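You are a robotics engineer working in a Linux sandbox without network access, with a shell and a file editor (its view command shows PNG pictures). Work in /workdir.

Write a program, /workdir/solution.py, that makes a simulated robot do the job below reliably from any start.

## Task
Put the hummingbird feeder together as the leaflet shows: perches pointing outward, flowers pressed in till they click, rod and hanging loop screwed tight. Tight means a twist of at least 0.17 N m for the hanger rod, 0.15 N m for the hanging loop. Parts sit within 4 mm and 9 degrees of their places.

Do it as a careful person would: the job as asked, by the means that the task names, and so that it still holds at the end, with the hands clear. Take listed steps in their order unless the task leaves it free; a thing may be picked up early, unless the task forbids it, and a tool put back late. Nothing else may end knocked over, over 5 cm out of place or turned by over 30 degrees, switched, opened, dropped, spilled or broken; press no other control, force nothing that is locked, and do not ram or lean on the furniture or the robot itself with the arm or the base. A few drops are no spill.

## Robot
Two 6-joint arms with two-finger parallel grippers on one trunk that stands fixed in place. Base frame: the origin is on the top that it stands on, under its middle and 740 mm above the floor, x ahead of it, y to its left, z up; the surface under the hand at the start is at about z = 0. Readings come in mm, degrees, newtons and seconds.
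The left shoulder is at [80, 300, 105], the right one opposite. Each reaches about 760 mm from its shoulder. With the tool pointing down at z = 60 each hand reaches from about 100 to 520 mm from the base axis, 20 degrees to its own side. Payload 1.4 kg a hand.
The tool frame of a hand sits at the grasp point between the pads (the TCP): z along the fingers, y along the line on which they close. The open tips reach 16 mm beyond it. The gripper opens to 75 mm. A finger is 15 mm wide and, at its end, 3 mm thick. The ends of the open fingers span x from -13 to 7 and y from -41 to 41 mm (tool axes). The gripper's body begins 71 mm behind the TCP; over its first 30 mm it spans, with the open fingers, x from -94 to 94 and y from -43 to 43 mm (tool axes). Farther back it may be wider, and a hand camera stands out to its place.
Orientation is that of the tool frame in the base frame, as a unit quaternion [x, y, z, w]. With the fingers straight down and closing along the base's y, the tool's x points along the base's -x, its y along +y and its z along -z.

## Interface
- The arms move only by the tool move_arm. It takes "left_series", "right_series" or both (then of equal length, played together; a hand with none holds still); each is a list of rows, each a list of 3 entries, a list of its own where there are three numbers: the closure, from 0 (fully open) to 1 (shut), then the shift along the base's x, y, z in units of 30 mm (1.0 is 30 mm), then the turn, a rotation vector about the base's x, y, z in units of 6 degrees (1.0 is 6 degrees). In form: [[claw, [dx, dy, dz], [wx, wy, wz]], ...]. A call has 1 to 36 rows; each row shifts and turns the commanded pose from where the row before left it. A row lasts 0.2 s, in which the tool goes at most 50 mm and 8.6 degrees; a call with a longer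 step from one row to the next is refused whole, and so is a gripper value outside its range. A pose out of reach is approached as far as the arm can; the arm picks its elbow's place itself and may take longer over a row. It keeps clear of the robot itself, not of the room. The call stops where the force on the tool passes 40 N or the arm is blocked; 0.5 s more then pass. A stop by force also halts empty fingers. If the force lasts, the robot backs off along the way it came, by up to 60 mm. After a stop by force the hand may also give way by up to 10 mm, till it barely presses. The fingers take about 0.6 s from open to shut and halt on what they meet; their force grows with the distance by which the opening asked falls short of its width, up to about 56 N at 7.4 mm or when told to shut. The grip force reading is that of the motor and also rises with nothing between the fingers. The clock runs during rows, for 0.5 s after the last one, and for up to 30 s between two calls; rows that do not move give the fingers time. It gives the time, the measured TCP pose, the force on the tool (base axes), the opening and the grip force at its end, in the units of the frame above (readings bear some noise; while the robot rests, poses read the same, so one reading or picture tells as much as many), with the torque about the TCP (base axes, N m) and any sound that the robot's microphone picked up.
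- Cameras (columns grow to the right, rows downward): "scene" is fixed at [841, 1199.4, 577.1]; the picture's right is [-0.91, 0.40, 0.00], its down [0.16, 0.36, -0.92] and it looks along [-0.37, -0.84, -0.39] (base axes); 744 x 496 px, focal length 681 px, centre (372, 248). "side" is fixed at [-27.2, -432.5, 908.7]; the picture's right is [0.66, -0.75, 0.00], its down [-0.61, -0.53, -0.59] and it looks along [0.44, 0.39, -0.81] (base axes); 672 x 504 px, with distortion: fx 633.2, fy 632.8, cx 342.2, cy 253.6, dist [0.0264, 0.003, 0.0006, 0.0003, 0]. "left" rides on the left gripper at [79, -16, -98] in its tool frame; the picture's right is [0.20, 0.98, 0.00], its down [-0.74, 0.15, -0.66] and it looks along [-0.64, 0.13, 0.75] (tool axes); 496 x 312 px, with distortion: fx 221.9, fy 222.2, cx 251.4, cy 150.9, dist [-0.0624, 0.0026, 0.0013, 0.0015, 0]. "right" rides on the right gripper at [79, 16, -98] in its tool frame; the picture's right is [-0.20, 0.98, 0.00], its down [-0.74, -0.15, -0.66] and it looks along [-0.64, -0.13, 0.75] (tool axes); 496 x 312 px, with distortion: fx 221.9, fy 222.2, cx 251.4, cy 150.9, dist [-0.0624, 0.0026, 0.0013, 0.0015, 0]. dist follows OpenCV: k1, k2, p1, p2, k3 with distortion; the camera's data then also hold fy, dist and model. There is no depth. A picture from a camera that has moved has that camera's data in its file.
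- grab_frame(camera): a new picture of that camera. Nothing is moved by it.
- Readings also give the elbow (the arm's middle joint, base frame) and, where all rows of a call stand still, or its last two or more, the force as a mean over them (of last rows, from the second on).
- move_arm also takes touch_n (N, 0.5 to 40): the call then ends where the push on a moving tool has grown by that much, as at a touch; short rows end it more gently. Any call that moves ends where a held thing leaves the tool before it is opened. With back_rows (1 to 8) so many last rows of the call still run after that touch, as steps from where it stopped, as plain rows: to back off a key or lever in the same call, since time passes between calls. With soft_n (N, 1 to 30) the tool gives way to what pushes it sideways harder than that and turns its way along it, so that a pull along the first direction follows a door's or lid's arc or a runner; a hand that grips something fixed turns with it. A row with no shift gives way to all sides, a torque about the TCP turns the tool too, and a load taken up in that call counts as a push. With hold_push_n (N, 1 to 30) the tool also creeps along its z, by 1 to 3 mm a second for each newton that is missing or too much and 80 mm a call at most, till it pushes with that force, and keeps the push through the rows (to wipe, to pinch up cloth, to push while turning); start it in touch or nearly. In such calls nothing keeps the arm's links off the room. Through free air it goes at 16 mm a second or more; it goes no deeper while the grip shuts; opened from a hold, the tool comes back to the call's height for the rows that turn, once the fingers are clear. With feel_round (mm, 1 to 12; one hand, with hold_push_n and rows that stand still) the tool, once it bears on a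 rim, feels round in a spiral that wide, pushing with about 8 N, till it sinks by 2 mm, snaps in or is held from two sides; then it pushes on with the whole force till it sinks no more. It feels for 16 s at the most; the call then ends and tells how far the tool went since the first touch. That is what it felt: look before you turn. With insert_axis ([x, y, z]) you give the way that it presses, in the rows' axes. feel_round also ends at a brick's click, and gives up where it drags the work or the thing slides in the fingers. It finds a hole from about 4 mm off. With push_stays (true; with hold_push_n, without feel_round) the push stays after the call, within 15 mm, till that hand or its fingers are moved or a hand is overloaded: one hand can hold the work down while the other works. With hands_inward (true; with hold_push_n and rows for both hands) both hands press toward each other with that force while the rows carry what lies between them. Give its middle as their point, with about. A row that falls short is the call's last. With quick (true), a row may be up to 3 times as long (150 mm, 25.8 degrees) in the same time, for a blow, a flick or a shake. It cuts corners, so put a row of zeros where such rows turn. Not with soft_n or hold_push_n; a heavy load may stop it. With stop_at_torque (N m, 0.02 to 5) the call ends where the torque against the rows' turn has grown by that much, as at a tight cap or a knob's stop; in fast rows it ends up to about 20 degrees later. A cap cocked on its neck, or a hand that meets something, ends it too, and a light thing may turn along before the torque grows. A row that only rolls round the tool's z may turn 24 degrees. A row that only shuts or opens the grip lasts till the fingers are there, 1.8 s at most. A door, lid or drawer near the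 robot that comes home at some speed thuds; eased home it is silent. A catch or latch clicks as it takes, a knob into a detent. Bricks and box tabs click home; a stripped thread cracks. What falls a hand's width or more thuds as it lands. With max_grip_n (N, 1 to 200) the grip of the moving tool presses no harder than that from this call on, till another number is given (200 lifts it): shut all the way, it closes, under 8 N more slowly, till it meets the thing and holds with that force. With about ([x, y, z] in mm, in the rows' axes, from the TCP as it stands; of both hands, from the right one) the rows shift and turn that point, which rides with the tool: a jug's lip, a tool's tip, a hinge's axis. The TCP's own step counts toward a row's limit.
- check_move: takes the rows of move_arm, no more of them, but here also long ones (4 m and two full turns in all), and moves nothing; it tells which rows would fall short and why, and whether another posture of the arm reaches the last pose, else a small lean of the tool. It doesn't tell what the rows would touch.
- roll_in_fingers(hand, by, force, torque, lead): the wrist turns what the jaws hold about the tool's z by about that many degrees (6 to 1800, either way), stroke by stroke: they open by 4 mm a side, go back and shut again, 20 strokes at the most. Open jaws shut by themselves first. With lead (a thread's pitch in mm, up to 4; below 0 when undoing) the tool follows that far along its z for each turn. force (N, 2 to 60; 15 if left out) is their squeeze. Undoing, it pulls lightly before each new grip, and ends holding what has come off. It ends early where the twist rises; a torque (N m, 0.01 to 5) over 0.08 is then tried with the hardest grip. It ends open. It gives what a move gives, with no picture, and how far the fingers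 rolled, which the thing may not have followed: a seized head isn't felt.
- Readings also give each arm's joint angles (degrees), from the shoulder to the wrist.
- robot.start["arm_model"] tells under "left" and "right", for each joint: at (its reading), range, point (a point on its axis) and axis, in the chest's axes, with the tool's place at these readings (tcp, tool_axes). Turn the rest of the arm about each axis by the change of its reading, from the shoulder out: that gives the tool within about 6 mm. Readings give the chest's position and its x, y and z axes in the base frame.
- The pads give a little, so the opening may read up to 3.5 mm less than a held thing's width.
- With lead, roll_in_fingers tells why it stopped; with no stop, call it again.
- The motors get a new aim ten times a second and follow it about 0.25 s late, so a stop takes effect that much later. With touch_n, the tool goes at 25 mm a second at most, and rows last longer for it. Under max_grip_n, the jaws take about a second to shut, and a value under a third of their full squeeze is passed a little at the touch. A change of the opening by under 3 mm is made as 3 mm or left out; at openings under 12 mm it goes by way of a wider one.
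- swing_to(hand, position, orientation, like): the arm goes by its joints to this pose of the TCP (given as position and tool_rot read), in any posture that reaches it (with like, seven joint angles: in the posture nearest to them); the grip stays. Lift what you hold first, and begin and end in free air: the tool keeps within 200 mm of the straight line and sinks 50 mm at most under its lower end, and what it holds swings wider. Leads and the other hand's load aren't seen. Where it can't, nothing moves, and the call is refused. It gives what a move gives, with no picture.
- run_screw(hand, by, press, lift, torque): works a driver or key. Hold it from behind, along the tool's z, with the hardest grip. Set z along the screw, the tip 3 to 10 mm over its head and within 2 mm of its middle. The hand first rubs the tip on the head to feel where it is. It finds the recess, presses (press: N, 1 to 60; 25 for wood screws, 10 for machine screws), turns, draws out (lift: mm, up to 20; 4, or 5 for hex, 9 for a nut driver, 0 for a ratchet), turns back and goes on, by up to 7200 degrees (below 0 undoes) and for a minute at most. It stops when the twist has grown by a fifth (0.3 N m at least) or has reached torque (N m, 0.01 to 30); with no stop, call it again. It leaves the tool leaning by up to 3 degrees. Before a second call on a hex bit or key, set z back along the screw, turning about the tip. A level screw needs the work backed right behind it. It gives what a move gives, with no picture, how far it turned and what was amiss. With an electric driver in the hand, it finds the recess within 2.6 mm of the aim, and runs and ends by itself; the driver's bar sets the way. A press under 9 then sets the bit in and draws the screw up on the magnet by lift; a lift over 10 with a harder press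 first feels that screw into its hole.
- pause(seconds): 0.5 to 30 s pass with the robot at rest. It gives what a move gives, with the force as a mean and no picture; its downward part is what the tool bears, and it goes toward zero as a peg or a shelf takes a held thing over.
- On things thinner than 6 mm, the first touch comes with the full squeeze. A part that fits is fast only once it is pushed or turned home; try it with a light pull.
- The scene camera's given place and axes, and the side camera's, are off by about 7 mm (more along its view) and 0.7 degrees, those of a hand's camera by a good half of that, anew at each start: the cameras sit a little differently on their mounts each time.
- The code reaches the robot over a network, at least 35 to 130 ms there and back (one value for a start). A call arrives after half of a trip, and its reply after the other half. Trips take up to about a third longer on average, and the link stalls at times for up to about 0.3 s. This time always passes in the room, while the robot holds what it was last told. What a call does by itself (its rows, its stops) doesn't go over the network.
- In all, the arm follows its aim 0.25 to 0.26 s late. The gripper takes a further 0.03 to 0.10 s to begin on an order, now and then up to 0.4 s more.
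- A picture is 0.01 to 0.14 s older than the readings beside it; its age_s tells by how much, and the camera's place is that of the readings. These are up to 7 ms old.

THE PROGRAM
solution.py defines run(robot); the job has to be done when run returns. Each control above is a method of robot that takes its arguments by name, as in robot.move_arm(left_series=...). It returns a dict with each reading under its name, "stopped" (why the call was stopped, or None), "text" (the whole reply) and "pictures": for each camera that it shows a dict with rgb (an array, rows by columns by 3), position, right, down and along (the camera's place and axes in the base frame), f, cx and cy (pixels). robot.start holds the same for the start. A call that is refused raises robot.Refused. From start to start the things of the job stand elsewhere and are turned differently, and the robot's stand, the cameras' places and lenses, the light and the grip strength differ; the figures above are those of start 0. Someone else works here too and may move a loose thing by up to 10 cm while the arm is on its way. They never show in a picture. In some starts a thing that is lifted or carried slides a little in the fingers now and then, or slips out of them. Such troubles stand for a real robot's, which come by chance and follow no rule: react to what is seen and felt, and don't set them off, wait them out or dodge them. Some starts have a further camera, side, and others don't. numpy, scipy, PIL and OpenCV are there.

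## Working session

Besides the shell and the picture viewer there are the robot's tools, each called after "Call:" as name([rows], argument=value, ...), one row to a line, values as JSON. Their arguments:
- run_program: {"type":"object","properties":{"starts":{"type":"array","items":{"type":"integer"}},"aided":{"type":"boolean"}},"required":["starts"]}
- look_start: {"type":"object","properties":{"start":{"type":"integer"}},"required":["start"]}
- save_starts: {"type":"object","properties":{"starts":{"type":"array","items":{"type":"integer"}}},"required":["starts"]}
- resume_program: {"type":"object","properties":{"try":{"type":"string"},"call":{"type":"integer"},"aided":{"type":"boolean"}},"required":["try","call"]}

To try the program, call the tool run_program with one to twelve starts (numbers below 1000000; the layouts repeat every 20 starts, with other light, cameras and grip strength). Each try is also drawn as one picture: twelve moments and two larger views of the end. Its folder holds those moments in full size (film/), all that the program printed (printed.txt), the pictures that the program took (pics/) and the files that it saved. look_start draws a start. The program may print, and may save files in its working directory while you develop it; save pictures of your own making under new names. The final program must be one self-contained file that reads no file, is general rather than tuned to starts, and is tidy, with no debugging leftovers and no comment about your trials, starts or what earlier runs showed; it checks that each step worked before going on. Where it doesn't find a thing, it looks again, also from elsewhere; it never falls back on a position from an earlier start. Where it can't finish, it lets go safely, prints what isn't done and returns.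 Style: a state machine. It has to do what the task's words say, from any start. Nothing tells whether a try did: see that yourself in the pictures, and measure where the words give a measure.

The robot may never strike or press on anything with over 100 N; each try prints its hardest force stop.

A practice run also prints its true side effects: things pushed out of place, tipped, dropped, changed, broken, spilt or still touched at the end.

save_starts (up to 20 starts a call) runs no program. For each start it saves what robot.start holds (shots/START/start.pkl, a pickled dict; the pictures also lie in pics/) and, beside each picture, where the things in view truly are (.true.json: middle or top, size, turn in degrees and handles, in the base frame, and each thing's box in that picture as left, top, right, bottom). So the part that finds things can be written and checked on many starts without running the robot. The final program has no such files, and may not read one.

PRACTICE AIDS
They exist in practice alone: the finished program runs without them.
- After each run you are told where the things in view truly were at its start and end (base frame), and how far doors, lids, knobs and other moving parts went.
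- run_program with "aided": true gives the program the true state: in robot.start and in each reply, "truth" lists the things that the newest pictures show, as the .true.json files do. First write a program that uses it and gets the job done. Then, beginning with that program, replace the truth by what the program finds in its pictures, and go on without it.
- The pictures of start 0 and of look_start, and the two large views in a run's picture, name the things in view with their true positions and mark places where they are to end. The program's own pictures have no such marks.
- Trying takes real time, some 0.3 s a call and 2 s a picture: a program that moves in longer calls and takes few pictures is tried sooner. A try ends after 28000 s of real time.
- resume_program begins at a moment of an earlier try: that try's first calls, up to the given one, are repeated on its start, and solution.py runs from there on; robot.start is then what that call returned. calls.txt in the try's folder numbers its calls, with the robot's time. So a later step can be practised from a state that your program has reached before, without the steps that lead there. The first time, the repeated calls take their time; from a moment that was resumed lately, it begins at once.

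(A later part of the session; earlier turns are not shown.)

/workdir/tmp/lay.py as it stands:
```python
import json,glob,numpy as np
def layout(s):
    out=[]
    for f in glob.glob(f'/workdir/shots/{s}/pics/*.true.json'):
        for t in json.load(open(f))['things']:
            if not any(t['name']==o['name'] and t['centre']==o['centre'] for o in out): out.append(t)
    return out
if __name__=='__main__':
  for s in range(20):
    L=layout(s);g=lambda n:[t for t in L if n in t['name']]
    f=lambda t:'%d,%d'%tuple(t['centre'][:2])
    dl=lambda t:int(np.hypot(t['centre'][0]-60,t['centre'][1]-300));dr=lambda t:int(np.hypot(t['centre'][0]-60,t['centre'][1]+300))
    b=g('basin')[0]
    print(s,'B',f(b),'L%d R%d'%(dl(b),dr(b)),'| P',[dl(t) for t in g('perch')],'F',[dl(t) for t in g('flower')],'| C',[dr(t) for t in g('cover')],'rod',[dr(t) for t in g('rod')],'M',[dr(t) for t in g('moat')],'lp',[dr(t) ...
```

```bash
cd /workdir && cat src/p30_*.py src/p60_*.py; cat tmp/x_moat.py; sed -n 80,140p tmp/xlib.py
```

```text
# ---------------------------------------------------------------- the arms' geometry
SIDES = {"left": 1, "right": -1}
LOWEST = np.array([-148, -88, 2, -88, -88, -118]) * DEG
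HIGHEST = np.array([148, 118, 175, 88, 88, 118]) * DEG
WRIST_TO_TCP = np.array([44.0, 0.0, 166.2])
FOREARM, FOREARM_BEND = np.hypot(60, 245), np.arctan2(60, 245)
WIDEST = 75.0

# A finger in slices along the tool's z: z, back edge, front edge, inner face, outer face.
FINGER_SLICES = np.array([[-55, -82, 6.8, 4.0, 23.0], [-48, -64, 6.7, 3.2, 21.8], [-33, -46.2, 6.7, 2.0, 15.7],
                          [-18, -33.5, 6.9, 1.2, 8.7], [-3, -18.8, 6.4, 0.0, 5.6], [8, -9.7, 6.4, 0.0, 3.9],
                          [13, -4.9, 6.6, 0.0, 2.5], [14, -2.2, 4.5, 0.0, 2.0]])


def spins(axis, angles):
    """A stack of rotations about one axis of the frame."""
    i, j = (axis + 1) % 3, (axis + 2) % 3
    T = np.tile(np.eye(4), (len(angles), 1, 1))
    T[:, i, i] = T[:, j, j] = np.cos(angles)
    T[:, j, i] = np.sin(angles)
    T[:, i, j] = -T[:, j, i]
    return T


def link_frames(side, Q):
    """Frames of the upper arm, forearm, wrist, wrist's end and tool for rows of joint angles."""
    a, b, c, d, e, f = np.atleast_2d(Q).T
    upper = shift(60, 300 * side) @ spins(2, a) @ shift(20, 0, 105) @ spins(1, b)
    fore = upper @ shift(z=264) @ spins(1, c)
    wrist = fore @ shift(-60, 0, 245) @ spins(1, d)
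    end = wrist @ shift(z=74) @ spins(0, -e)
    return upper, fore, wrist, end, end @ spins(2, f) @ shift(*WRIST_TO_TCP)


def forward(side, q):
    return link_frames(side, q)[-1][0]


def inverse(side, T):
    """Joint angles for a tool pose or a stack of them; NaN where the arm is too short."""
    R = T[..., :3, :3]
    W = T[..., :3, 3] - R @ WRIST_TO_TCP - (60, 300 * side, 0)
    a = np.arctan2(W[..., 1], W[..., 0])
    ahead = np.cos(a)[..., None] * R[..., 0, :] + np.sin(a)[..., None] * R[..., 1, :]
    across = np.cos(a)[..., None] * R[..., 1, :] - np.sin(a)[..., None] * R[..., 0, :]
    pitch = np.arctan2(ahead[..., 2], R[..., 2, 2]) % (2 * np.pi)
    r = np.hypot(W[..., 0], W[..., 1]) - 20 - 74 * np.sin(pitch)
    z = W[..., 2] - 105 - 74 * np.cos(pitch)
    cosine = (r * r + z * z - 264 ** 2 - FOREARM ** 2) / (2 * 264 * FOREARM)
    bend = np.arccos(np.where(np.abs(cosine) < 1, cosine, np.nan))
    b = np.arctan2(r, z) - np.arctan2(FOREARM * np.sin(bend), 264 + FOREARM * np.cos(bend))
    c = bend + FOREARM_BEND
    return np.stack([a, b, c, pitch - b - c, np.arcsin(np.clip(across[..., 2], -1, 1)),
                     np.arctan2(across[..., 0], across[..., 1])], -1)


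def room_in_joints(Q):
    """Degrees left to the nearest joint limit or to the stretched elbow."""
    room = np.minimum(np.minimum(Q - LOWEST, HIGHEST - Q).min(-1), Q[..., 2] - FOREARM_BEND - 15 * DEG) / DEG
    return np.where(np.isnan(room), -99.0, room)


def jacobian(side, q):
    """Shift (mm) and turn of the tool for a radian of each joint."""
    T = link_frames(side, q + 1e-5 * np.vstack([np.zeros(6), np.eye(6)]))[-1]
    turn = T[1:, :3, :3] @ T[0, :3, :3].T
    return np.c_[T[1:, :3, 3] - T[0, :3, 3], turn[:, 2, 1], turn[:, 0, 2], turn[:, 1, 0]].T / 1e-5


def weight_torques(side, q):
    """About what the arm's own weight does to each joint, in N m."""
    _, fore, wrist, _, tool = link_frames(side, q + 1e-4 * np.vstack([np.zeros(6), np.eye(6)]))
    height = 0.9 * (tool @ (-35, 0, -100, 1))[:, 2] + 1.2 * wrist[:, 2, 3] + 1.5 * fore[:, 2, 3]
    return (height[0] - height[1:]) * 98.1


def finger_mesh(width, material=FINGER):
    return union([loft([rect(back, front, *sorted((s * (width / 2 + inner), s * (width / 2 + outer))), z)
                        for z, back, front, inner, outer in FINGER_SLICES], material) for s in (1, -1)])


def jaw_base_mesh(width):
    return box(-90, 7.5, -width / 2 - 25, width / 2 + 25, -62, -46, FINGER) + box(-90, 10, -50, 50, -85, -58, FINGER)


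def string_of_balls(start, end, radius, count):
    return np.c_[np.linspace(start, end, count), np.full(count, float(radius))]


def finger_balls():
    """Balls (x, y, z, radius) that fill the finger on the +y side of shut jaws."""
    balls = []
    for z in (13.5, 10, 6, 1.5, -4, -10, -17, -25, -34, -44, -54):
        back, front, inner, outer = (np.interp(z, FINGER_SLICES[:, 0], FINGER_SLICES[:, k]) for k in range(1, 5))
        r, y = (outer - inner) / 2, (outer + inner) / 2
        balls.append(string_of_balls((back + r, y, z), (front - r, y, z), r, int((front - back) / (2.5 + 1.3 * r)) + 1))
    return np.vstack(balls)


FINGER_BALLS = finger_balls()
LINK_BALLS = [string_of_balls((0, 0, 30), (0, 0, 264), 45, 5),
              np.vstack([string_of_balls((-60, 0, 30), (-60, 0, 190), 38, 4), [[-60, 0, 245, 45]]]),
              np.array([[-50, 0, 74, 42], [0, 0, 45, 36]], float),
              np.array([[0, 0, 0, 38], [0, 0, 40, 36]], float)]


def hand_balls(side, width):
    """Balls that fill the fingers, the gripper's body and its camera, in the tool's frame."""
    finger = FINGER_BALLS + (0, width / 2, 0, 0)
    rail = [(x, y, -72, 14) for x in (-78, -55, -32, -5) for y in (-34, -12, 12, 34)]
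    rest = [(-44, 0, -98, 36), (-75, 0, -95, 20), (5, -6 * side, -110, 8), (25, -9 * side, -110, 8),
            (45, -12 * side, -110, 8), (62, -14 * side, -110, 8), (88, -18 * side, -108, 21)]
    return np.vstack([finger, finger * (1, -1, 1, 1), rail, rest])


def carry(frames, balls):
    """Balls in each of a stack of frames."""
    centres = balls[:, :3] @ frames[:, :3, :3].transpose(0, 2, 1) + frames[:, None, :3, 3]
    return np.concatenate([centres, np.broadcast_to(balls[:, 3:], centres.shape[:2] + (1,))], -1)


def stated_mount(side):
    return stated_pose({"right": (0.202 * side, 0.979, 0), "down": (-0.739, 0.153 * side, -0.657),
                        "along": (-0.643, 0.132 * side, 0.754), "position": (78.7, -16.2 * side, -98.8)})


# ---------------------------------------------------------------- calibration
def vantages(world, arm, point, near, far, count=500, room=25.0, steepest=55, seed=0):
    """Postures, drawn at random, from which the hand's camera sees a point between the open fingers."""
    random = np.random.default_rng(seed)
    lean, toward, roll = random.uniform(0, 1, (3, count)) * [[steepest * DEG], [2 * np.pi], [2 * np.pi]]
    tools = spins(2, toward) @ spins(1, lean) @ spins(2, roll) @ pose(DOWNWARD)
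    seen = np.c_[random.uniform(-0.12, 0.12, count), random.uniform(-0.38, -0.25, count), np.ones(count)]
    seen = apply(arm.mount, seen * random.uniform(near, far, (count, 1)))
    tools[:, :3, 3] = point - np.einsum("nij,nj->ni", tools[:, :3, :3], seen)
    eyes = (tools @ arm.mount)[:, :3, 3]
    Q = arm.reach(tools)
    Q = Q[(room_in_joints(Q) > 6) & (np.abs(Q[:, 4]) < 62 * DEG) & (unit(eyes - point)[:, 2] > 0.5)]
    return Q[world.clearance(arm, Q, arm.balls()) >= room] if len(Q) else Q


def finger_shadow(arm):
    """The pixels of a hand's camera that its own open gripper covers, with a margin."""
    view = View(arm.robot.start["pictures"][arm.name], stated_mount(arm.side))
    return view, cv2.dilate(view.silhouette(finger_mesh(WIDEST) + jaw_base_mesh(WIDEST)), np.ones((17, 17), np.uint8)) > 0


def lookouts(world, arm, spots, count, seed=0):
    """High postures from which the hand's camera gets several good looks at each of some spots."""
    random = np.random.default_rng(seed)
    Q = random.uniform(np.array([-75, -40, 25, 20, -70, -112]) * DEG, np.array([75, 60, 120, 82, 70, 112]) * DEG, (12000, 6))
    cameras = arm.tools(Q) @ arm.mount
    Q = Q[(cameras[:, 2, 2] < -0.72) & (np.abs(cameras[:, 2, 3] - 340) < 110) & (room_in_joints(Q) > 5)][:500]
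    Q = Q[world.clearance(arm, Q, arm.balls()) >= 35]
    view, shadow = finger_shadow(arm)
    quality = []
    for camera in arm.tools(Q) @ arm.mount:
        P = apply(inv(camera), spots)
        pixels, sight = view.pixels(P), spots - camera[:3, 3]
        seen = view.inside(pixels, 18) & (P[:, 2] > 0.6 * np.linalg.norm(P, axis=1))
        seen[seen] = ~shadow[tuple(pixels[seen, ::-1].astype(int).T)]
        quality.append(seen * np.minimum(330 / np.linalg.norm(P, axis=1), 1) ** 2 * np.clip(-2.5 * unit(sight)[:, 2] - 0.8, 0, 1))
    chosen, wanted = [], np.ones(len(spots))
    while len(chosen) < min(count, len(Q)):
        apart = np.min([np.linalg.norm(Q - q, axis=1) for q in chosen] + [np.ones(len(Q))], 0)
        best = int(np.argmax(quality @ wanted * apart))
        chosen.append(Q[best])
        wanted = wanted * (1 - 0.7 * quality[best])
    return tour(arm.q, chosen)


def tour(start, postures):
    """Postures in a handy order."""
    order, left = [start], list(postures)
    while left:
        order.append(left.pop(int(np.abs((np.array(left) - order[-1]) * LEVERS).sum(1).argmin())))
    return order[1:]


def varied(Q, start, count):
    """Some of the postures, far apart from each other, in a handy order."""
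    weights, chosen = np.array([1, 1, 1, 1.5, 1.5, 0.6]), [Q[np.linalg.norm(Q - Q.mean(0), axis=1).argmin()]]
    while len(chosen) < min(count, len(Q)):
        chosen.append(Q[np.linalg.norm((Q[:, None] - chosen) * weights, axis=2).min(1).argmax()])
    return tour(start, chosen)


def handy(arm, Q, point, count):
    """Some of the postures that see a point from different sides and are quickly reached one after the other."""
    sight, chosen, taken = unit((arm.tools(Q) @ arm.mount)[:, :3, 3] - point), [arm.q], np.zeros(len(Q))
    while len(chosen) <= min(count, len(Q)):
        best = int(np.argmin(np.abs((Q - chosen[-1]) * LEVERS).sum(1) + 600 * (1 - sight[:, 2]) + taken))
        chosen.append(Q[best])
        taken = taken + 2000 * np.exp(-(1 - sight @ sight[best]) / 0.08)
    return chosen[1:]


def whitener(info, shift_mm, turn_deg):
    """Scales a pose's misfit by its uncertainty, with a floor for what the models leave out."""
    return np.linalg.cholesky(np.linalg.inv(np.linalg.inv(info) + np.linalg.inv(spread(shift_mm, turn_deg)))).T


def fit_fingers(arm, views):
    """Where an arm's own open fingers lie in its pictures, in the frame of the stated camera mount."""
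    mount, mesh = stated_mount(arm.side), finger_mesh(WIDEST, BLACK)
    own = [copy.copy(view) for view in views if view.arm is arm and view.opening > WIDEST - 0.5][-6:]
    for view in own:
        view.T, view.blockers = mount, jaw_base_mesh(WIDEST).at(inv(mount))
    return fit(own, mesh, np.eye(4), spread(4, 0.35), reach=16, centre=mount[:3, 3])


class Sighting:
    """A level-standing thing as fitted in one view, in the frame of that view's camera."""

    def __init__(self, view, thing, found):
        self.arm, self.bent, self.thing = view.arm, view.bent, thing
        self.T = inv(view.T) @ found.T
        self.scale = whitener(found.info, 0.4, 0.12) @ np.kron(np.eye(2), view.T[:3, :3])


CALIBRATION_SPREAD = np.r_[4, 4, 4, np.array([0.3, 0.3, 0.3, 0.7, 0.5, 0.5, 2.5, 2.5, 2.5, 0.3, 0.6]) * DEG, 4, 4, 4]


def arm_model(side, x):
    """Base, joint offsets and camera mount for parameters in units of their usual spread."""
    mount_shift, mount_turn, offsets, lean, tcp_shift = np.split(x * CALIBRATION_SPREAD, [3, 6, 12, 14])
    R, q = rx(lean[0]) @ ry(lean[1] - 0.8 * DEG), np.array([0, 25, 76, 79, 0, 0]) * DEG
    base = pose(R, forward(side, q)[:3, 3] + tcp_shift - R @ forward(side, q + offsets)[:3, 3])
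    return base, offsets, shift(*mount_shift) @ stated_mount(side) @ pose(rotation(mount_turn))


def calibrate(arms, sightings, fingers):
    """Sets the arms' models and the things' poses so that all sightings agree. Returns each one's misfit."""
    things = list(dict.fromkeys(s.thing for s in sightings))
    size = len(CALIBRATION_SPREAD)
    order = [k for arm in arms for k, s in enumerate(sightings) if s.arm is arm]

    def placed(x):
        return {thing: pose(rz(turn * DEG + heading(thing.T[:3, 0])), (thing.T[0, 3] + dx, thing.T[1, 3] + dy, 0))
                for thing, (dx, dy, turn) in zip(things, x[size * len(arms):].reshape(-1, 3))}

    def misfits(x):
        poses, seen, own = placed(x), [], []
        for arm, values in zip(arms, np.split(x[:size * len(arms)], len(arms))):
            base, offsets, mount = arm_model(arm.side, values)
            mine = [s for s in sightings if s.arm is arm]
            cameras = base @ link_frames(arm.side, np.array([s.bent for s in mine]) + offsets)[-1] @ mount
            expected, found = np.linalg.inv(cameras) @ [poses[s.thing] for s in mine], np.array([s.T for s in mine])
            shifts = [((a - b) @ np.r_[s.thing.kind.centre, 1])[:3] for a, b, s in zip(expected, found, mine)]
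            turns = rotvec(expected[:, :3, :3] @ found[:, :3, :3].transpose(0, 2, 1))
            seen += [s.scale @ miss for s, miss in zip(mine, np.c_[shifts, turns])]
            stated = stated_mount(arm.side)
            own.append(whitener(fingers[arm].info, 0.4, 0.25) @ difference(stated @ inv(mount), fingers[arm].T, stated[:3, 3]))
        return np.array(seen + own)

    x = np.zeros(size * len(arms) + 3 * len(things))
    weights = np.r_[np.ones(size * len(arms)), np.full(3 * len(things), 0.02)]
    for tolerance in (30, 2.5):
        x = least_squares(lambda x: np.r_[misfits(x).ravel(), x * weights], x, loss="cauchy", f_scale=tolerance, ftol=1e-4, max_nfev=25).x
    result = np.linalg.norm(misfits(x), axis=1)[np.argsort(order)]
    for thing, T in placed(x).items():
        thing.T = T
    for arm, values in zip(arms, np.split(x[:size * len(arms)], len(arms))):
        arm.base, arm.offsets, arm.mount = arm_model(arm.side, values)
    return result


from h import *
import h
def truth(robot,name): return [t['centre'] for t in robot.truth if name in t['name']]
def script(job,robot):
    arm=job.move.arm;step=job.step;h.CUR[0]='enter';W=job.world
    ray=unit(apply(arm.pose,arm.hold[:3,3])-(arm.pose@arm.mount)[:3,3]);u=unit(ray*(1,1,0));w=np.cross(UP,u)
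    log('ray',ray,'u',u)
    obs=W.other(arm);pt=apply(job.feeder.T,(0,0,160))
    arm.hover(job.goal(step.touch)@inv(arm.hold),arm.hold[:3,3],5)
    Q=vantages(W,obs,pt,170,230,20000,15,steepest=85)
    s=unit((obs.tools(Q)@obs.mount)[:,:3,3]-pt);k=np.argmax(np.abs(s@w));log('obs',len(Q),s[k])
    W.go(obs,Q[k])
    def observe():
        v=W.look(obs);fm=finger_mesh(arm.width).at(arm.pose)
        Tm=arm.pose@arm.hold
        a=fit([v],job.feeder.mesh(),job.feeder.T,spread(4,.5),MOAT.mesh.at(Tm)+fm,prior=levelled(job.feeder.T),most=400)
        rod=job.feeder.parts(ROD)[0]
        r=fit([v],ROD.mesh,a.T@rod.place,spread(1,.3),MOAT.mesh.at(Tm)+fm+job.feeder.mesh([rod]).at(a.T),4)
        m=fit([v],MOAT.mesh,Tm,spread(2,3),job.feeder.mesh().at(a.T)+fm)
        d=m.T[:3,3]-apply(a.T,(0,0,159.9));d2=m.T[:3,3]-apply(r.T,(0,0,106.2))
        log('   OBS u,w,z',np.round([d@u,d@w,d[2]],1),'rodfit',np.round([d2@u,d2@w,d2[2]],1),'tilt',m.T[:3,2].round(3),'s %.2f %.2f %.2f'%(a.score,r.score,m.score))
    def own():
        job.measure(arm,1.5);d=(arm.pose@arm.hold)[:3,3]-apply(job.feeder.T,(0,0,159.9));log('   OWN u,w,z',np.round([d@u,d@w,d[2]],1),truth(robot,'moat'),truth(robot,'rod'))
    for du,dw in [(0,0),(1.2,0),(-1.2,0),(2.4,0),(-2.4,0),(3.6,0),(-3.6,0)]:
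        log('TRY',du,dw,'call',robot.n)
        for _ in range(2):
            arm.hover(moved(job.goal(step.touch),du*u+dw*w)@inv(arm.hold),arm.hold[:3,3],5)
            own()
            if norm(arm.miss(arm.hold[:3,3],job.goal(step.touch)[:3,3]+du*u+dw*w))<.7: break
        observe()
        arm.nod(arm.hold[:3,3],job.goal(step.touch-5)[2,3]);own();observe()
        arm.line(moved(arm.pose,12*UP),4)
def pick(W,arm,thing,rel,width,force,lift=40,prior=spread((10,10,1),(1,1,10))):
    arm.grip(width);W.go(arm,moved(thing.T@rel,[0,0,35]));m=thing.kind.mesh
    v=arm.picture();f=fit([v],m,best_shift(v,m,thing.T,14),prior,reach=8);shot(v,[(m,f.T)],'%.2f'%f.score)
    print('d',difference(f.T,thing.T,thing.kind.centre)*[1,1,1,57,57,57]);thing.T=f.T
    T=thing.T@rel;arm.line(T,5);arm.grip(0,force);arm.send(arm.aim[None],3);print('grip',st(arm,T),arm.reply[arm.name+'_grasp_force'])
    arm.load,arm.hold=thing,inv(arm.pose)@thing.T
    arm.line(moved(T,[0,0,lift]))
    v=arm.picture();f=fit([v],m,arm.pose@arm.hold,spread(2,3),reach=8);shot(v,[(m,f.T)],'%.2f'%f.score)
    print('hold',difference(inv(arm.pose)@f.T,arm.hold,thing.kind.centre)*[1,1,1,57,57,57],arm.felt[:3]);arm.hold=inv(arm.pose)@f.T
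def both(robot,arm,ref,place,tag,up=False,half=None,name=None,extra=None):
    m=arm.load.kind.mesh;v=arm.picture();o=m.at(arm.pose@arm.hold)
    fb=fit([v],ref.kind.mesh,ref.T,spread((4,4,1),(.5,.5,2)),reach=8,others=o if extra is None else o+extra,most=400)
    f=fit([v],m,arm.pose@arm.hold,spread(1,2),reach=4,others=ref.kind.mesh.at(fb.T))
    shot(v,[(m,f.T),(ref.kind.mesh,fb.T)],'%s %.2f %.2f'%(tag,f.score,fb.score),half=half,centre=None if half is None else v.project((ref.T@place)[:3,3]+[0,0,15])[0])
    if up: arm.hold=inv(arm.pose)@f.T;ref.T=fb.T
    rel=inv(fb.T@place)@f.T
    print(tag,'rel',rel[:3,3].round(1),(rotvec(rel[:3,:3])/DEG).round(1),'rd',(inv(ref.T@place)@arm.pose@arm.hold)[:3,3].round(1),'F',arm.felt[:3].round(1),[t for t in tr(robot,name or arm.load.kind.name) if np.hypot(*(t[0][:2]-f.T[:2,3]))<30],arm.heard.strip());return rel
def taps(robot,arm,ref,place,touch,half=None,n=8,extra=None):
    W_=None;corr=np.zeros(3)
    for k in range(n):
        goal=ref.T@place@shift(*corr)
        arm.line(moved(goal,[0,0,touch+9])@inv(arm.hold),8,still=0)
        arm.line(moved(goal,[0,0,touch-4])@inv(arm.hold),2.0,free=False)
        rel=both(robot,arm,ref,place,k,half=half,extra=extra)
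        if rel[2,3]<touch-1.8: break
        corr[:2]-=rel[:2,3]/(k+2)
    return goal
def rounds(centre,depth,leans=(0,10,20,30),axis=UP):
    out=[]
    for a in range(0,360,15):
        for l in leans:
            for s in ((1,-1) if l else (1,)): out.append(pose(rz(a*DEG)@ry(s*l*DEG)@DOWNWARD,centre)@shift(1+(9-depth)*.4,0,-depth))
    return np.array(out)
TABLE_SPOTS=np.array([(x,y,10.) for x in range(80,641,40) for y in range(-600,641,40)])
def do_survey(W,n=6):
    things=W.things;W.things=[Thing(UNSEEN,np.eye(4))];vs=[]
    for arm in W.arms: arm.resync()
    for arm in W.arms: W.park(arm)
    for arm in W.arms:
        spots=TABLE_SPOTS[np.hypot(TABLE_SPOTS[:,0]-60,TABLE_SPOTS[:,1]-300*arm.side)<660]
        for q in lookouts(W,arm,spots,n): W.go(arm,q);vs.append(keep(arm.picture(),W,'survey'))
        W.park(arm)
    W.things=things;return vs
VLOG=[]
def keep(v,W,tag):
    VLOG.append(dict(tag=tag,side=v.arm.side,bent=v.bent,opening=v.opening,other=W.other(v.arm).bent,pic=dict(rgb=v.rgb.astype(np.uint8),f=v.focal[0],fy=v.focal[1],cx=v.centre[0]+.5,cy=v.centre[1]+.5,dist=v.dist)));return v

class Mock:
    """kinematic stand-in for planner tests"""
    class Refused(Exception): pass
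    def __init__(s,n):
        s.start=pickle.load(open(f'/workdir/shots/{n}/start.pkl','rb'));s.r=dict(s.start);s.r['stopped']=None;s.r['clock']=0.
        s.T={h:pose(Rotation.from_quat(s.r[h+'_tool_rot']).as_matrix(),s.r[h+'_position']) for h in SIDES}
    def out(s):
        for h,T in s.T.items(): s.r[h+'_position']=T[:3,3].tolist();s.r[h+'_tool_rot']=Rotation.from_matrix(T[:3,:3]).as_quat().tolist()
        return dict(s.r)
    def swing_to(s,**k): return s.out()
    def grab_frame(s,camera): return s.out()
    def move_arm(s,left_series=(),right_series=(),**k):
        for h,rows in (('left',left_series),('right',right_series)):
            for g,d,w in rows:
```

View /workdir/runs/042_start2/m0.png

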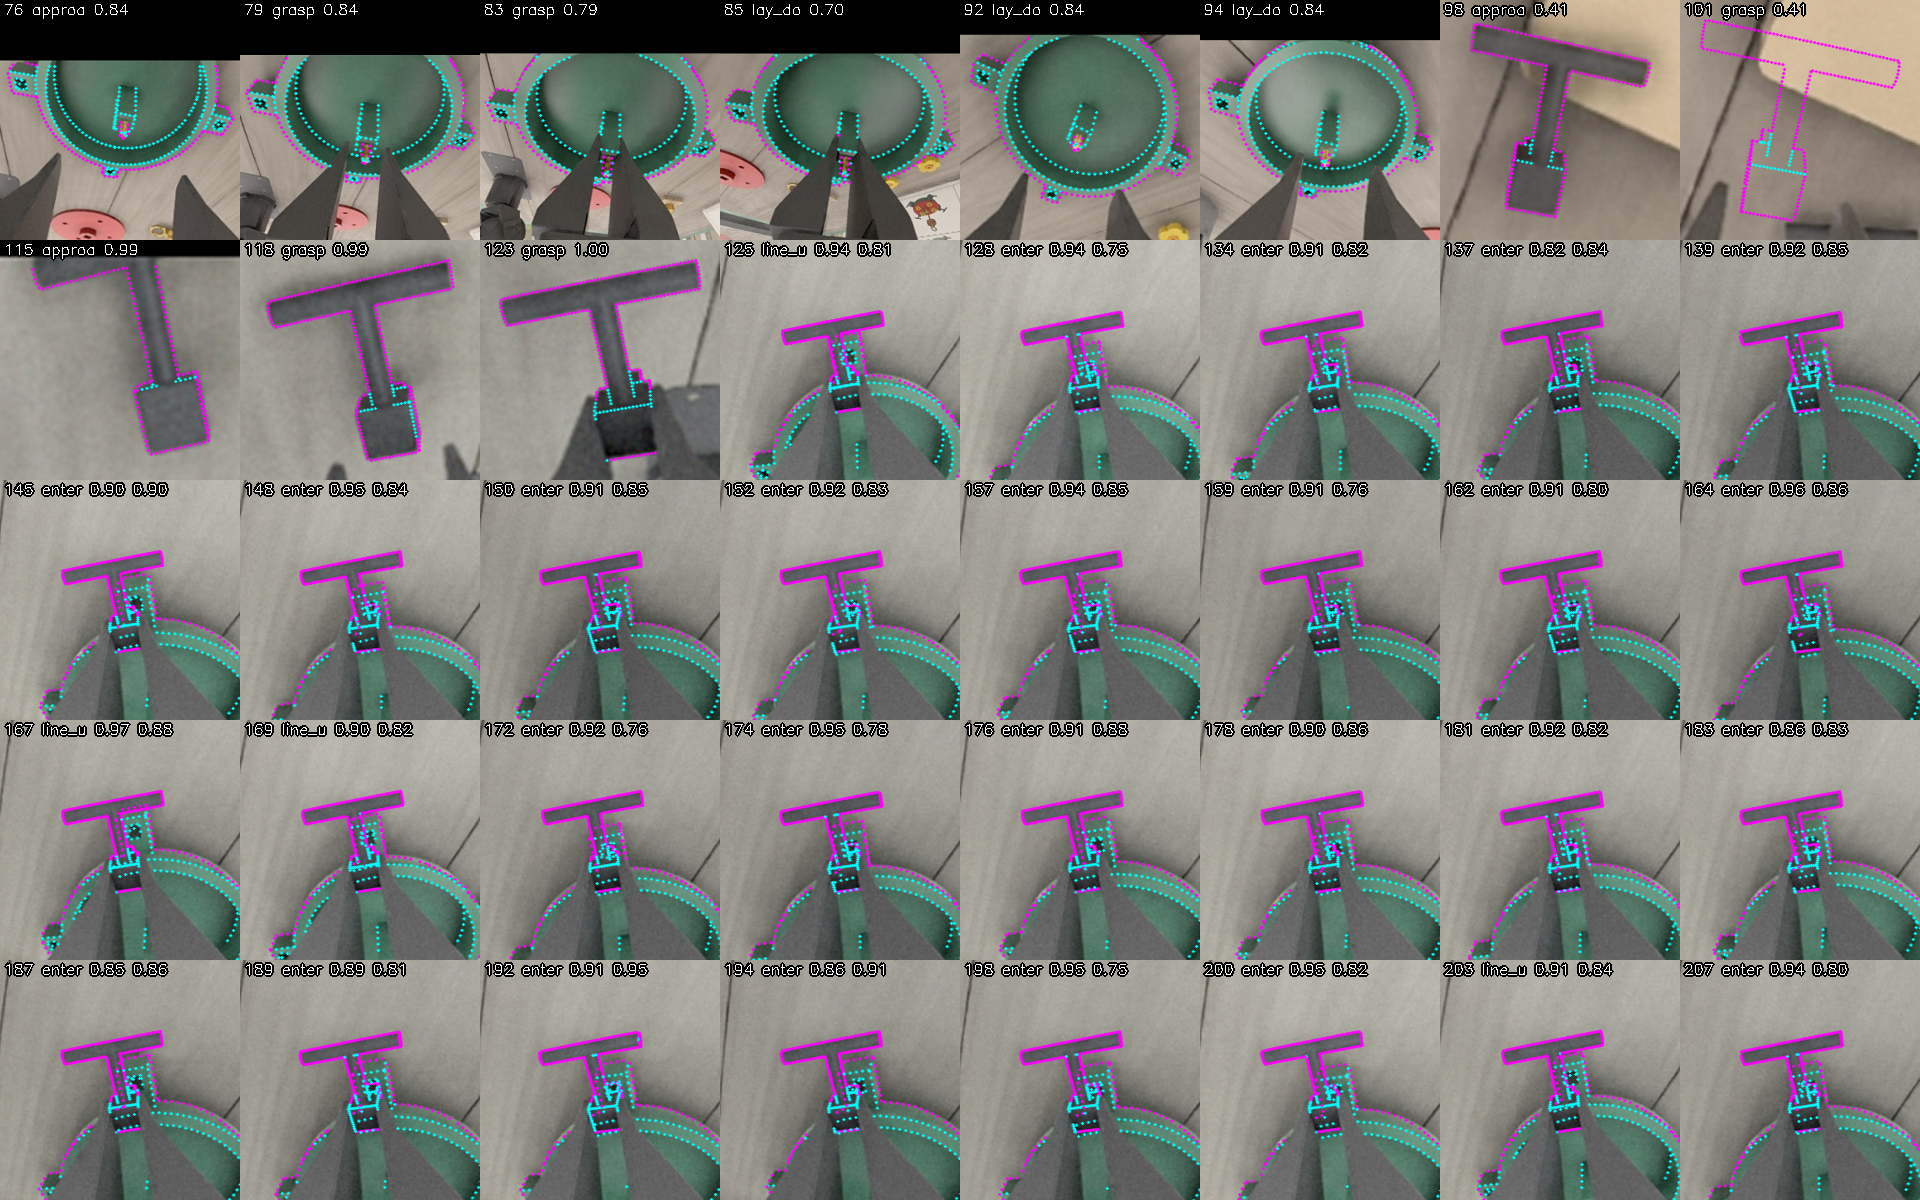

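```bash
cd /workdir && awk '/^choose_part call 94/,/^push_home/' runs/042_start2/log.txt | cut -c1-120 | grep -v "line err\|grip " | head -120
```

```text
choose_part call 94 t 253
  plan perch [386. 363.  15.] [ 0. -0.  1.] left mount w 13.3 cost 1.4 tilts 0 0 to [210.  49.   9.]
approach call 94 t 253
    fit perch v[98] s 0.91 seen 281 d [-0.4  0.5  0.1  1.5  1.   0. ]
grasp call 98 t 266
    fit perch v[101, 98] s 0.41 seen 628 d [-0.7  0.9  0.5  1.7  1.1  0. ]
  TROUBLE the perch is not as it was seen
recover call 101 t 269
   press 0 F [0.6 0.2 0.1] 
   press 0 F [-0.9 -0.8 -0.6] 
search call 105 t 274
take_stock call 111 t 285
  stock [] leads []
choose_part call 111 t 285
  plan perch [118. 124.   5.] [-0.6 -0.   0.8] right mount w 13.3 cost 1.8 tilts 29 7 to [308. -92.  10.]
approach call 111 t 285
    fit perch v[115] s 0.98 seen 198 d [ 0.9  0.2  0.5  0.5 -2.1 -1.7]
grasp call 115 t 300
    fit perch v[118, 115] s 0.99 seen 520 d [-0.2  0.2  0.5  1.   0.6  0.8]
   nod to 21.3 at 23.3 F [-0.2 -0.7  0.7] 
    fit perch v[123] s 1.00 seen 271 d [-0.3 -0.1 -0.  -0.7 -0.3 -0.5]
line_up call 123 t 313
    fit asm v[125] s 0.81 seen 417 d [ 1.1 -0.4 -0.4 -0.  -0.1 -0.5]
    fit perch v[125] s 0.94 seen 273 d [-0.   0.  -0.1  0.1 -0.3  0.1]
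   rel [-1.2  0.9 36.3] [ 0.3 -0.3  0.7] miss [-2.7 -2.1]
enter call 125 t 318
   hover miss [-0.3  0.1] n 127  h 21.5
    fit asm v[128] s 0.75 seen 402 d [-0.7  0.5  0.2  0.1  0.3  0.6]
    fit perch v[128] s 0.94 seen 275 d [-0.1 -1.   0.6 -3.3  0.9  0.5]
   rel [ 1.6 -1.1 21.7] [-1.7 -2.1 -0.2] miss [-0.7 -2.9]
   hover miss [ 0.  -0.3] n 133  h 20.9
    fit asm v[134] s 0.82 seen 371 d [ 0.1  0.  -0.2  0.2 -0.1 -0.2]
    fit perch v[134] s 0.91 seen 289 d [-0.5 -0.6  0.5 -1.7  2.4  0.9]
   rel [ 0.1 -0.8 21.8] [-2.3  0.   1.2] miss [-1.4 -1.6]
   hover miss [-0.1  0.1] n 136  h 21.6
    fit asm v[137] s 0.84 seen 350 d [-0.1  0.4  0.2 -0.1  0.1  0. ]
    fit perch v[137] s 0.82 seen 295 d [ 0.1  0.8 -0.5  2.1 -0.7 -0.4]
   rel [-1.1  2.1 21.2] [ 2.5  1.8 -0.5] miss [0.4 1.2]
   nod to 19.1 at 26.1 F [-2.7 -1.7  5.2]  h 16.9
    fit asm v[139] s 0.85 seen 361 d [-0.1 -0.2 -0.4  0.1  0.2 -0. ]
    fit perch v[139] s 0.92 seen 286 d [-0.1 -1.5  1.2 -4.1  0.9  0.7]
   rel [ 1.2 -0.8 18. ] [-1.5 -1.5  0.3] miss [-0.1 -1.7]
enter call 140 t 341
   hover miss [-0.  -0.1] n 144  h 20.9
    fit asm v[145] s 0.90 seen 348 d [ 0.5 -0.1  0.2 -0.3 -0.3 -0.1]
    fit perch v[145] s 0.90 seen 275 d [ 0.4  2.4 -1.7  6.3 -2.2 -1.3]
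   rel [-3.   3.9 19.5] [ 6.   4.7 -1.3] miss [1.  4.2]
   hover miss [0.3 0.3] n 147  h 21.4
    fit asm v[148] s 0.84 seen 386 d [-0.8  0.1 -0.1  0.1  0.2  0.2]
    fit perch v[148] s 0.95 seen 289 d [-0.5 -1.5  1.6 -4.3  2.4  1.1]
   rel [ 2.2 -1.1 22.9] [-3.6 -2.2  0.8] miss [-0.5 -3.7]
   hover miss [-0.3  0.1] n 149  h 20.4
    fit asm v[150] s 0.85 seen 359 d [ 0.3  0.1 -0.1  0.1 -0.2 -0.1]
    fit perch v[150] s 0.91 seen 291 d [-0.5 -0.7  0.5 -2.   2.2  0.8]
   rel [ 0.3 -1.4 20.9] [-2.5 -0.5  1. ] miss [-1.7 -1.9]
   nod to 18.8 at 26.9 F [-2.8 -1.7  5.7]  h 18.0
    fit asm v[152] s 0.83 seen 393 d [ 0.  -0.2 -0.6  0.2  0.4  0. ]
    fit perch v[152] s 0.92 seen 290 d [ 0.2  0.6 -0.4  1.9 -0.8 -0.5]
   rel [-0. -1. 19.] [-1.6 -0.4  0.6] miss [-1.1 -1.1]
enter call 153 t 360
   hover miss [-0.4 -0.1] n 156  h 21.0
    fit asm v[157] s 0.85 seen 365 d [ 0.1  0.1  1.3 -0.1 -0.1  0.1]
    fit perch v[157] s 0.94 seen 286 d [-0.3 -0.4  0.5 -1.   1.5  0.5]
   rel [ 0.7 -1.3 20.1] [-1.2  0.3  0.6] miss [-1.1 -2.1]
   hover miss [-0.3 -0. ] n 158  h 19.3
    fit asm v[159] s 0.76 seen 362 d [ 0.3  0.1 -0.3  0.   0.  -0. ]
    fit perch v[159] s 0.91 seen 285 d [ 0.5  1.  -1.1  2.5 -1.9 -0.7]
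   rel [-0.3  1.4 18.8] [ 3.6  1.1 -1. ] miss [0.7 0.5]
   hover miss [-0.4  0.2] n 161  h 20.8
    fit asm v[162] s 0.80 seen 359 d [-0.4  0.1 -0.   0.  -0.   0.1]
    fit perch v[162] s 0.91 seen 286 d [-0.4 -1.   1.3 -2.4  1.8  0.7]
   rel [ 1.5 -1.6 21.9] [-2.4 -0.7  0.6] miss [-1.1 -3.3]
   nod to 18.7 at 27.5 F [-2.3 -1.7  5.5]  h 18.7
    fit asm v[164] s 0.86 seen 363 d [-0.1 -0.1 -0.7 -0.2 -0.1 -0.1]
    fit perch v[164] s 0.96 seen 291 d [ 0.5  0.4 -0.9  0.9 -2.5 -0.6]
   rel [ 2.  -0.6 17.9] [-0.6 -1.5  0. ] miss [ 0.5 -2.2]
line_up call 165 t 377
    fit asm v[167] s 0.88 seen 352 d [ 1.2 -0.5  0.5 -0.1 -0.1 -0.2]
    fit perch v[167] s 0.97 seen 272 d [ 0.9  1.8 -1.3  5.3 -3.9 -1.6]
   rel [-4.7  3.3 32.1] [ 6.   2.4 -1.5] miss [-2.1  2.9]
line_up call 167 t 378
    fit asm v[169] s 0.82 seen 419 d [-0.9 -0.7  0.2 -0.  -0.1 -0.1]
    fit perch v[169] s 0.90 seen 275 d [-0.2 -0.  -0.2 -0.   0.3  0.2]
   rel [-0.9  0.8 34.4] [-0.4  0.   0.4] miss [-2.4 -2.1]
enter call 169 t 380
   hover miss [-0.2 -0.2] n 171  h 20.7
    fit asm v[172] s 0.76 seen 379 d [-0.1  0.9 -0.   0.1  0.3  0.6]
    fit perch v[172] s 0.92 seen 271 d [ 0.  -0.1  0.  -0.5  0.1  0.1]
   rel [ 1.4 -0.2 21.1] [ 0.6 -0.3 -0.4] miss [ 0.  -2.1]
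   hover miss [0.2 0.3] n 173  h 21.9
    fit asm v[174] s 0.78 seen 401 d [ 0.1  0.   0.2  0.  -0.3 -0.2]
    fit perch v[174] s 0.95 seen 287 d [-0.6 -1.9  1.8 -5.5  3.2  1.3]
   rel [ 1.9 -1.1 22.6] [-5.1 -2.3  1.5] miss [-0.8 -3.5]
   hover miss [-0.2 -0.4] n 175  h 20.8
    fit asm v[176] s 0.88 seen 349 d [ 0.2  0.2 -0.5 -0.   0.1 -0. ]
    fit perch v[176] s 0.91 seen 288 d [ 0.4  1.6 -1.3  4.1 -2.  -0.9]
   rel [-1.1  3.4 20.7] [ 4.7  2.3 -0.8] miss [1.6 2. ]
   nod to 18.9 at 25.7 F [-2.5 -1.9  4.6]  h 16.7
    fit asm v[178] s 0.86 seen 342 d [-0.1  0.  -0.2  0.  -0.  -0.1]
    fit perch v[178] s 0.90 seen 284 d [ 0.1 -0.2  0.6  0.2 -0.2 -0.2]
   rel [-0.5  2.9 17.5] [ 4.1  2.1 -0.9] miss [2.  1.9]
enter call 179 t 393
   hover miss [-0.3  0.2] n 180  h 21.1
    fit asm v[181] s 0.82 seen 346 d [ 0.  -0.2  0.4 -0.1 -0.2  0. ]
    fit perch v[181] s 0.92 seen 291 d [-0.1 -0.7  0.2 -2.6  0.7  0.6]
   rel [-0.3 -0.6 20.2] [-1.5 -1.1  0.6] miss [-1.3 -0.8]
   hover miss [0.1 0.3] n 182  h 21.3
    fit asm v[183] s 0.83 seen 356 d [-0.   0.5 -0.1  0.2  0.  -0. ]
    fit perch v[183] s 0.86 seen 288 d [-0.5 -0.5  0.5 -1.4  2.4  0.7]
   rel [-0.5 -0.9 22.3] [-2.   0.3  0.9] miss [-1.9 -1.3]
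   hover miss [0.2 0.3] n 186  h 21.0
    fit asm v[187] s 0.86 seen 384 d [ 0.3 -0.4  0.4  0.   0.1  0.1]
    fit perch v[187] s 0.85 seen 285 d [ 0.6  1.1 -0.9  3.2 -2.6 -0.9]
   rel [-2.3  3.2 20.1] [ 4.8  1.3 -0.9] miss [0.8 3. ]
   nod to 19.4 at 26.1 F [-2.2 -1.8  4.8]  h 16.7
    fit asm v[189] s 0.81 seen 381 d [-0.1 -0.2 -0.7  0.   0.2  0.1]
    fit perch v[189] s 0.89 seen 292 d [-0.8 -1.9  1.4 -5.3  3.1  1.5]
   rel [-0.  -1.2 18.3] [-1.3 -1.7  0.5] miss [-1.2 -1. ]
enter call 190 t 407
   hover miss [-0.4 -0. ] n 191  h 19.0
```

```bash
cd /workdir && for s in 0 1 2; do awk '/plan flower.*mount/{on=1;print "--",$0} /plan (rod|flower.*lay)/{on=0} on&&(/rel /||/press [0-9][0-9]? /&&!/press 0/||/heard/||/truth/||/^push_home/||/grip 0/){print}' runs/042_start$s/log.txt | cut -c1-110 | sed 's/plan flower//' | awk '/^--/{printf "\n";next} /rel /{r=$0;next} /^push_home/{printf "%s %s\n",$3,r;next} /grip/{printf "w%s g%s ",$4,$6;next} /press/{sub(/ *press /,"");printf "%s; ",$0;next}{printf "%s",$0}'; done | sed 's/  */ /g'; sed -n 1,200p src/p10_mesh.py | grep -n "def \|class "
```

```text
w30.0 g50.3 351 rel [ 1. -0.8 14.3] [-1.5 -1.1 -0.3] miss [ 0.6 -0.3]
3 F [ 0.2 -0.4 3. ] h 1.1; 8 F [ 0.5 -0.9 8.2] h 0.6; heard snap14 F [-0.4 -1.6 14. ] h 0.2; truth [212.0, -21.0, 40.0] -154.0 0 mine [210.7 -21.4 40.5] 
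w29.2 g48.3 377 rel [ 0.6 0.6 15.4] [ 1.1 -0.2 -0.4] miss [-0. -0.6]
3 F [-0. -0.4 2.1] h 2.4; 8 F [-0.1 -0.7 5.3] h 2.2; heard snap14 F [-0.3 -0.6 12. ] h 1.2; truth [200.0, -92.0, 40.0] -82.0 0 mine [200.5 -92.3 39.7] 
w30.0 g50.7 404 rel [ 0.4 0.1 14.4] [-0.1 -0.7 -0.3] miss [0.1 0.5]
3 F [-0.2 -0.5 1.8] h 2.8; 8 F [ 0.4 -1.2 6.3] h 2.8; 14 F [ 0.2 0.2 13.2] h 2.7; 20 F [ 0.1 0.7 19.5] h 2.8; 26 F [ 0.3 1.1 25.6] h 1.3; truth [281.0, -33.0, 41.0] -168.0 0 mine [280. -34.1 40.3] 
w29.6 g49.9 482 rel [-0.5 -0.8 15.4] [-0.9 0.7 0.1] miss [-0.1 -0.1]
3 F [ 0.2 -0.3 3.8] h 2.0; 8 F [ 0.7 -0. 6.3] h 2.0; 14 F [ 0.4 0.2 11.9] h 1.9; 20 F [ 0.7 -0.3 18.9] h 1.9; 26 F [ 0.3 -0.2 23.3] h -1.1; truth [270.0, -102.0, 41.0] -43.0 0 mine [ 270.6 -103.2 40. ] 
w29.5 g46.3 298 rel [-1. -1. 15.4] [-0.9 1.1 0.1] miss [-0.2 -0.7]
3 F [-0.7 -0.2 2.2] h 2.7; 8 F [ 0. -1.3 5.9] h 2.8; 14 F [-1.7 -0.3 11.5] h 2.8; 20 F [-2. -0.1 17.7] h 3.2; 26 F [-2.2 -0. 24. ] h 2.5; truth [241.0, 18.0, 41.0] 65.0 0 mine [240.9 18.9 40.9] 
w29.2 g46.5 324 rel [ 0.8 -0.7 15.8] [ 0.2 -0.8 -0.1] miss [ 0.1 -0.2]
3 F [ 0.9 -1.6 2.8] h 1.6; heard snap8 F [ 0.2 -0.6 7.8] h 0.6; truth [297.0, -25.0, 40.0] 121.0 0 mine [296.9 -24.7 40.1] 
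w29.5 g45.5 349 rel [ 0.8 1.2 16.6] [ 1.8 -1.2 1.1] miss [0.2 0.1]
3 F [ 0.8 -0.1 2.7] h 2.8; 8 F [ 1.3 -0.1 5.5] h 2.9; 14 F [ 0.8 -0.8 12.7] h 3.0; 20 F [ 0.5 -0.6 18.9] h 2.5; 26 F [ 0.8 -1.4 23. ] h -1.4; truth [253.0, -80.0, 41.0] -153.0 0 mine [253. -80.1 41.2] 
w29.5 g46.2 376 rel [ 0.3 0.2 13.1] [ 0.1 -0.6 1.1] miss [-0.5 0.4]
3 F [-0.5 -0.9 4.2] h 1.6; heard snap8 F [-0.6 -2.2 8. ] h 1.0; truth [198.0, -36.0, 40.0] 14.0 0 mine [198.3 -36.4 40.2] 
w29.7 g46.3 432 rel [-0.4 -0.4 12.9] [0.3 0.4 0.2] miss [-0.7 0.1]
3 F [ 0.3 -1.1 2.2] h 0.1; 8 F [-0.3 0.4 5.4] h 0.1; heard snap14 F [-0.2 0.3 12.8] h -1.1; truth [231.0, 20.0, 40.0] -26.0 0 mine [230. 20.2 40.6] 
w29.1 g46.3 462 rel [ 0.1 0.6 15.5] [ 0.8 -0.1 -0.1] miss [-0.4 -0.4]
3 F [-0.2 -0.4 2.3] h 2.0; 8 F [0.2 0.2 4.6] h 1.6; heard snap14 F [-0.1 -1.1 12. ] h 1.1; truth [218.0, -50.0, 40.0] -155.0 0 mine [217.8 -49.4 40. ] 
w29.9 g45.9 487 rel [ 0.1 -0.6 14.6] [ 0.8 -0.2 0.4] miss [-0.7 0. ]
3 F [-0.7 0.5 2.7] h 3.3; 8 F [ 0.5 -0.8 7.5] h 3.2; 14 F [ 1. -0.6 14.1] h 3.1; 20 F [ 0.8 0.1 20.1] h 3.1; 26 F [ 0.7 0.1 25.4] h 1.7; truth [300.0, 8.0, 41.0] -109.0 0 mine [299.5 7. 40.4] 
w29.6 g46.5 513 rel [ 0.3 0.4 16.5] [ 2.4 -0.7 0.9] miss [-0.6 -0.4]
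3 F [-0.7 -0.1 1.6] h 1.3; 8 F [0.1 0.1 5.9] h 1.2; heard snap14 F [-0.7 -1. 13.1] h 0.6; truth [288.0, -63.0, 40.0] -139.0 0 mine [287.6 -61.4 40.5] 5:class Mesh:
8:    def __init__(self, V, F, material):
13:    def __add__(self, other):
17:    def at(self, T):
20:    def edges(self):
34:def union(meshes):
38:def loft(rings, material, closed=False):
53:def circle(r, z, n=24):
59:def square(side, z, n=24):
65:def rect(x0, x1, y0, y1, z):
69:def box(x0, x1, y0, y1, z0, z1, material):
73:def lathe(profile, material, n=24, closed=False):
77:def fourfold(mesh):
81:def cast(V, F, rays):
```

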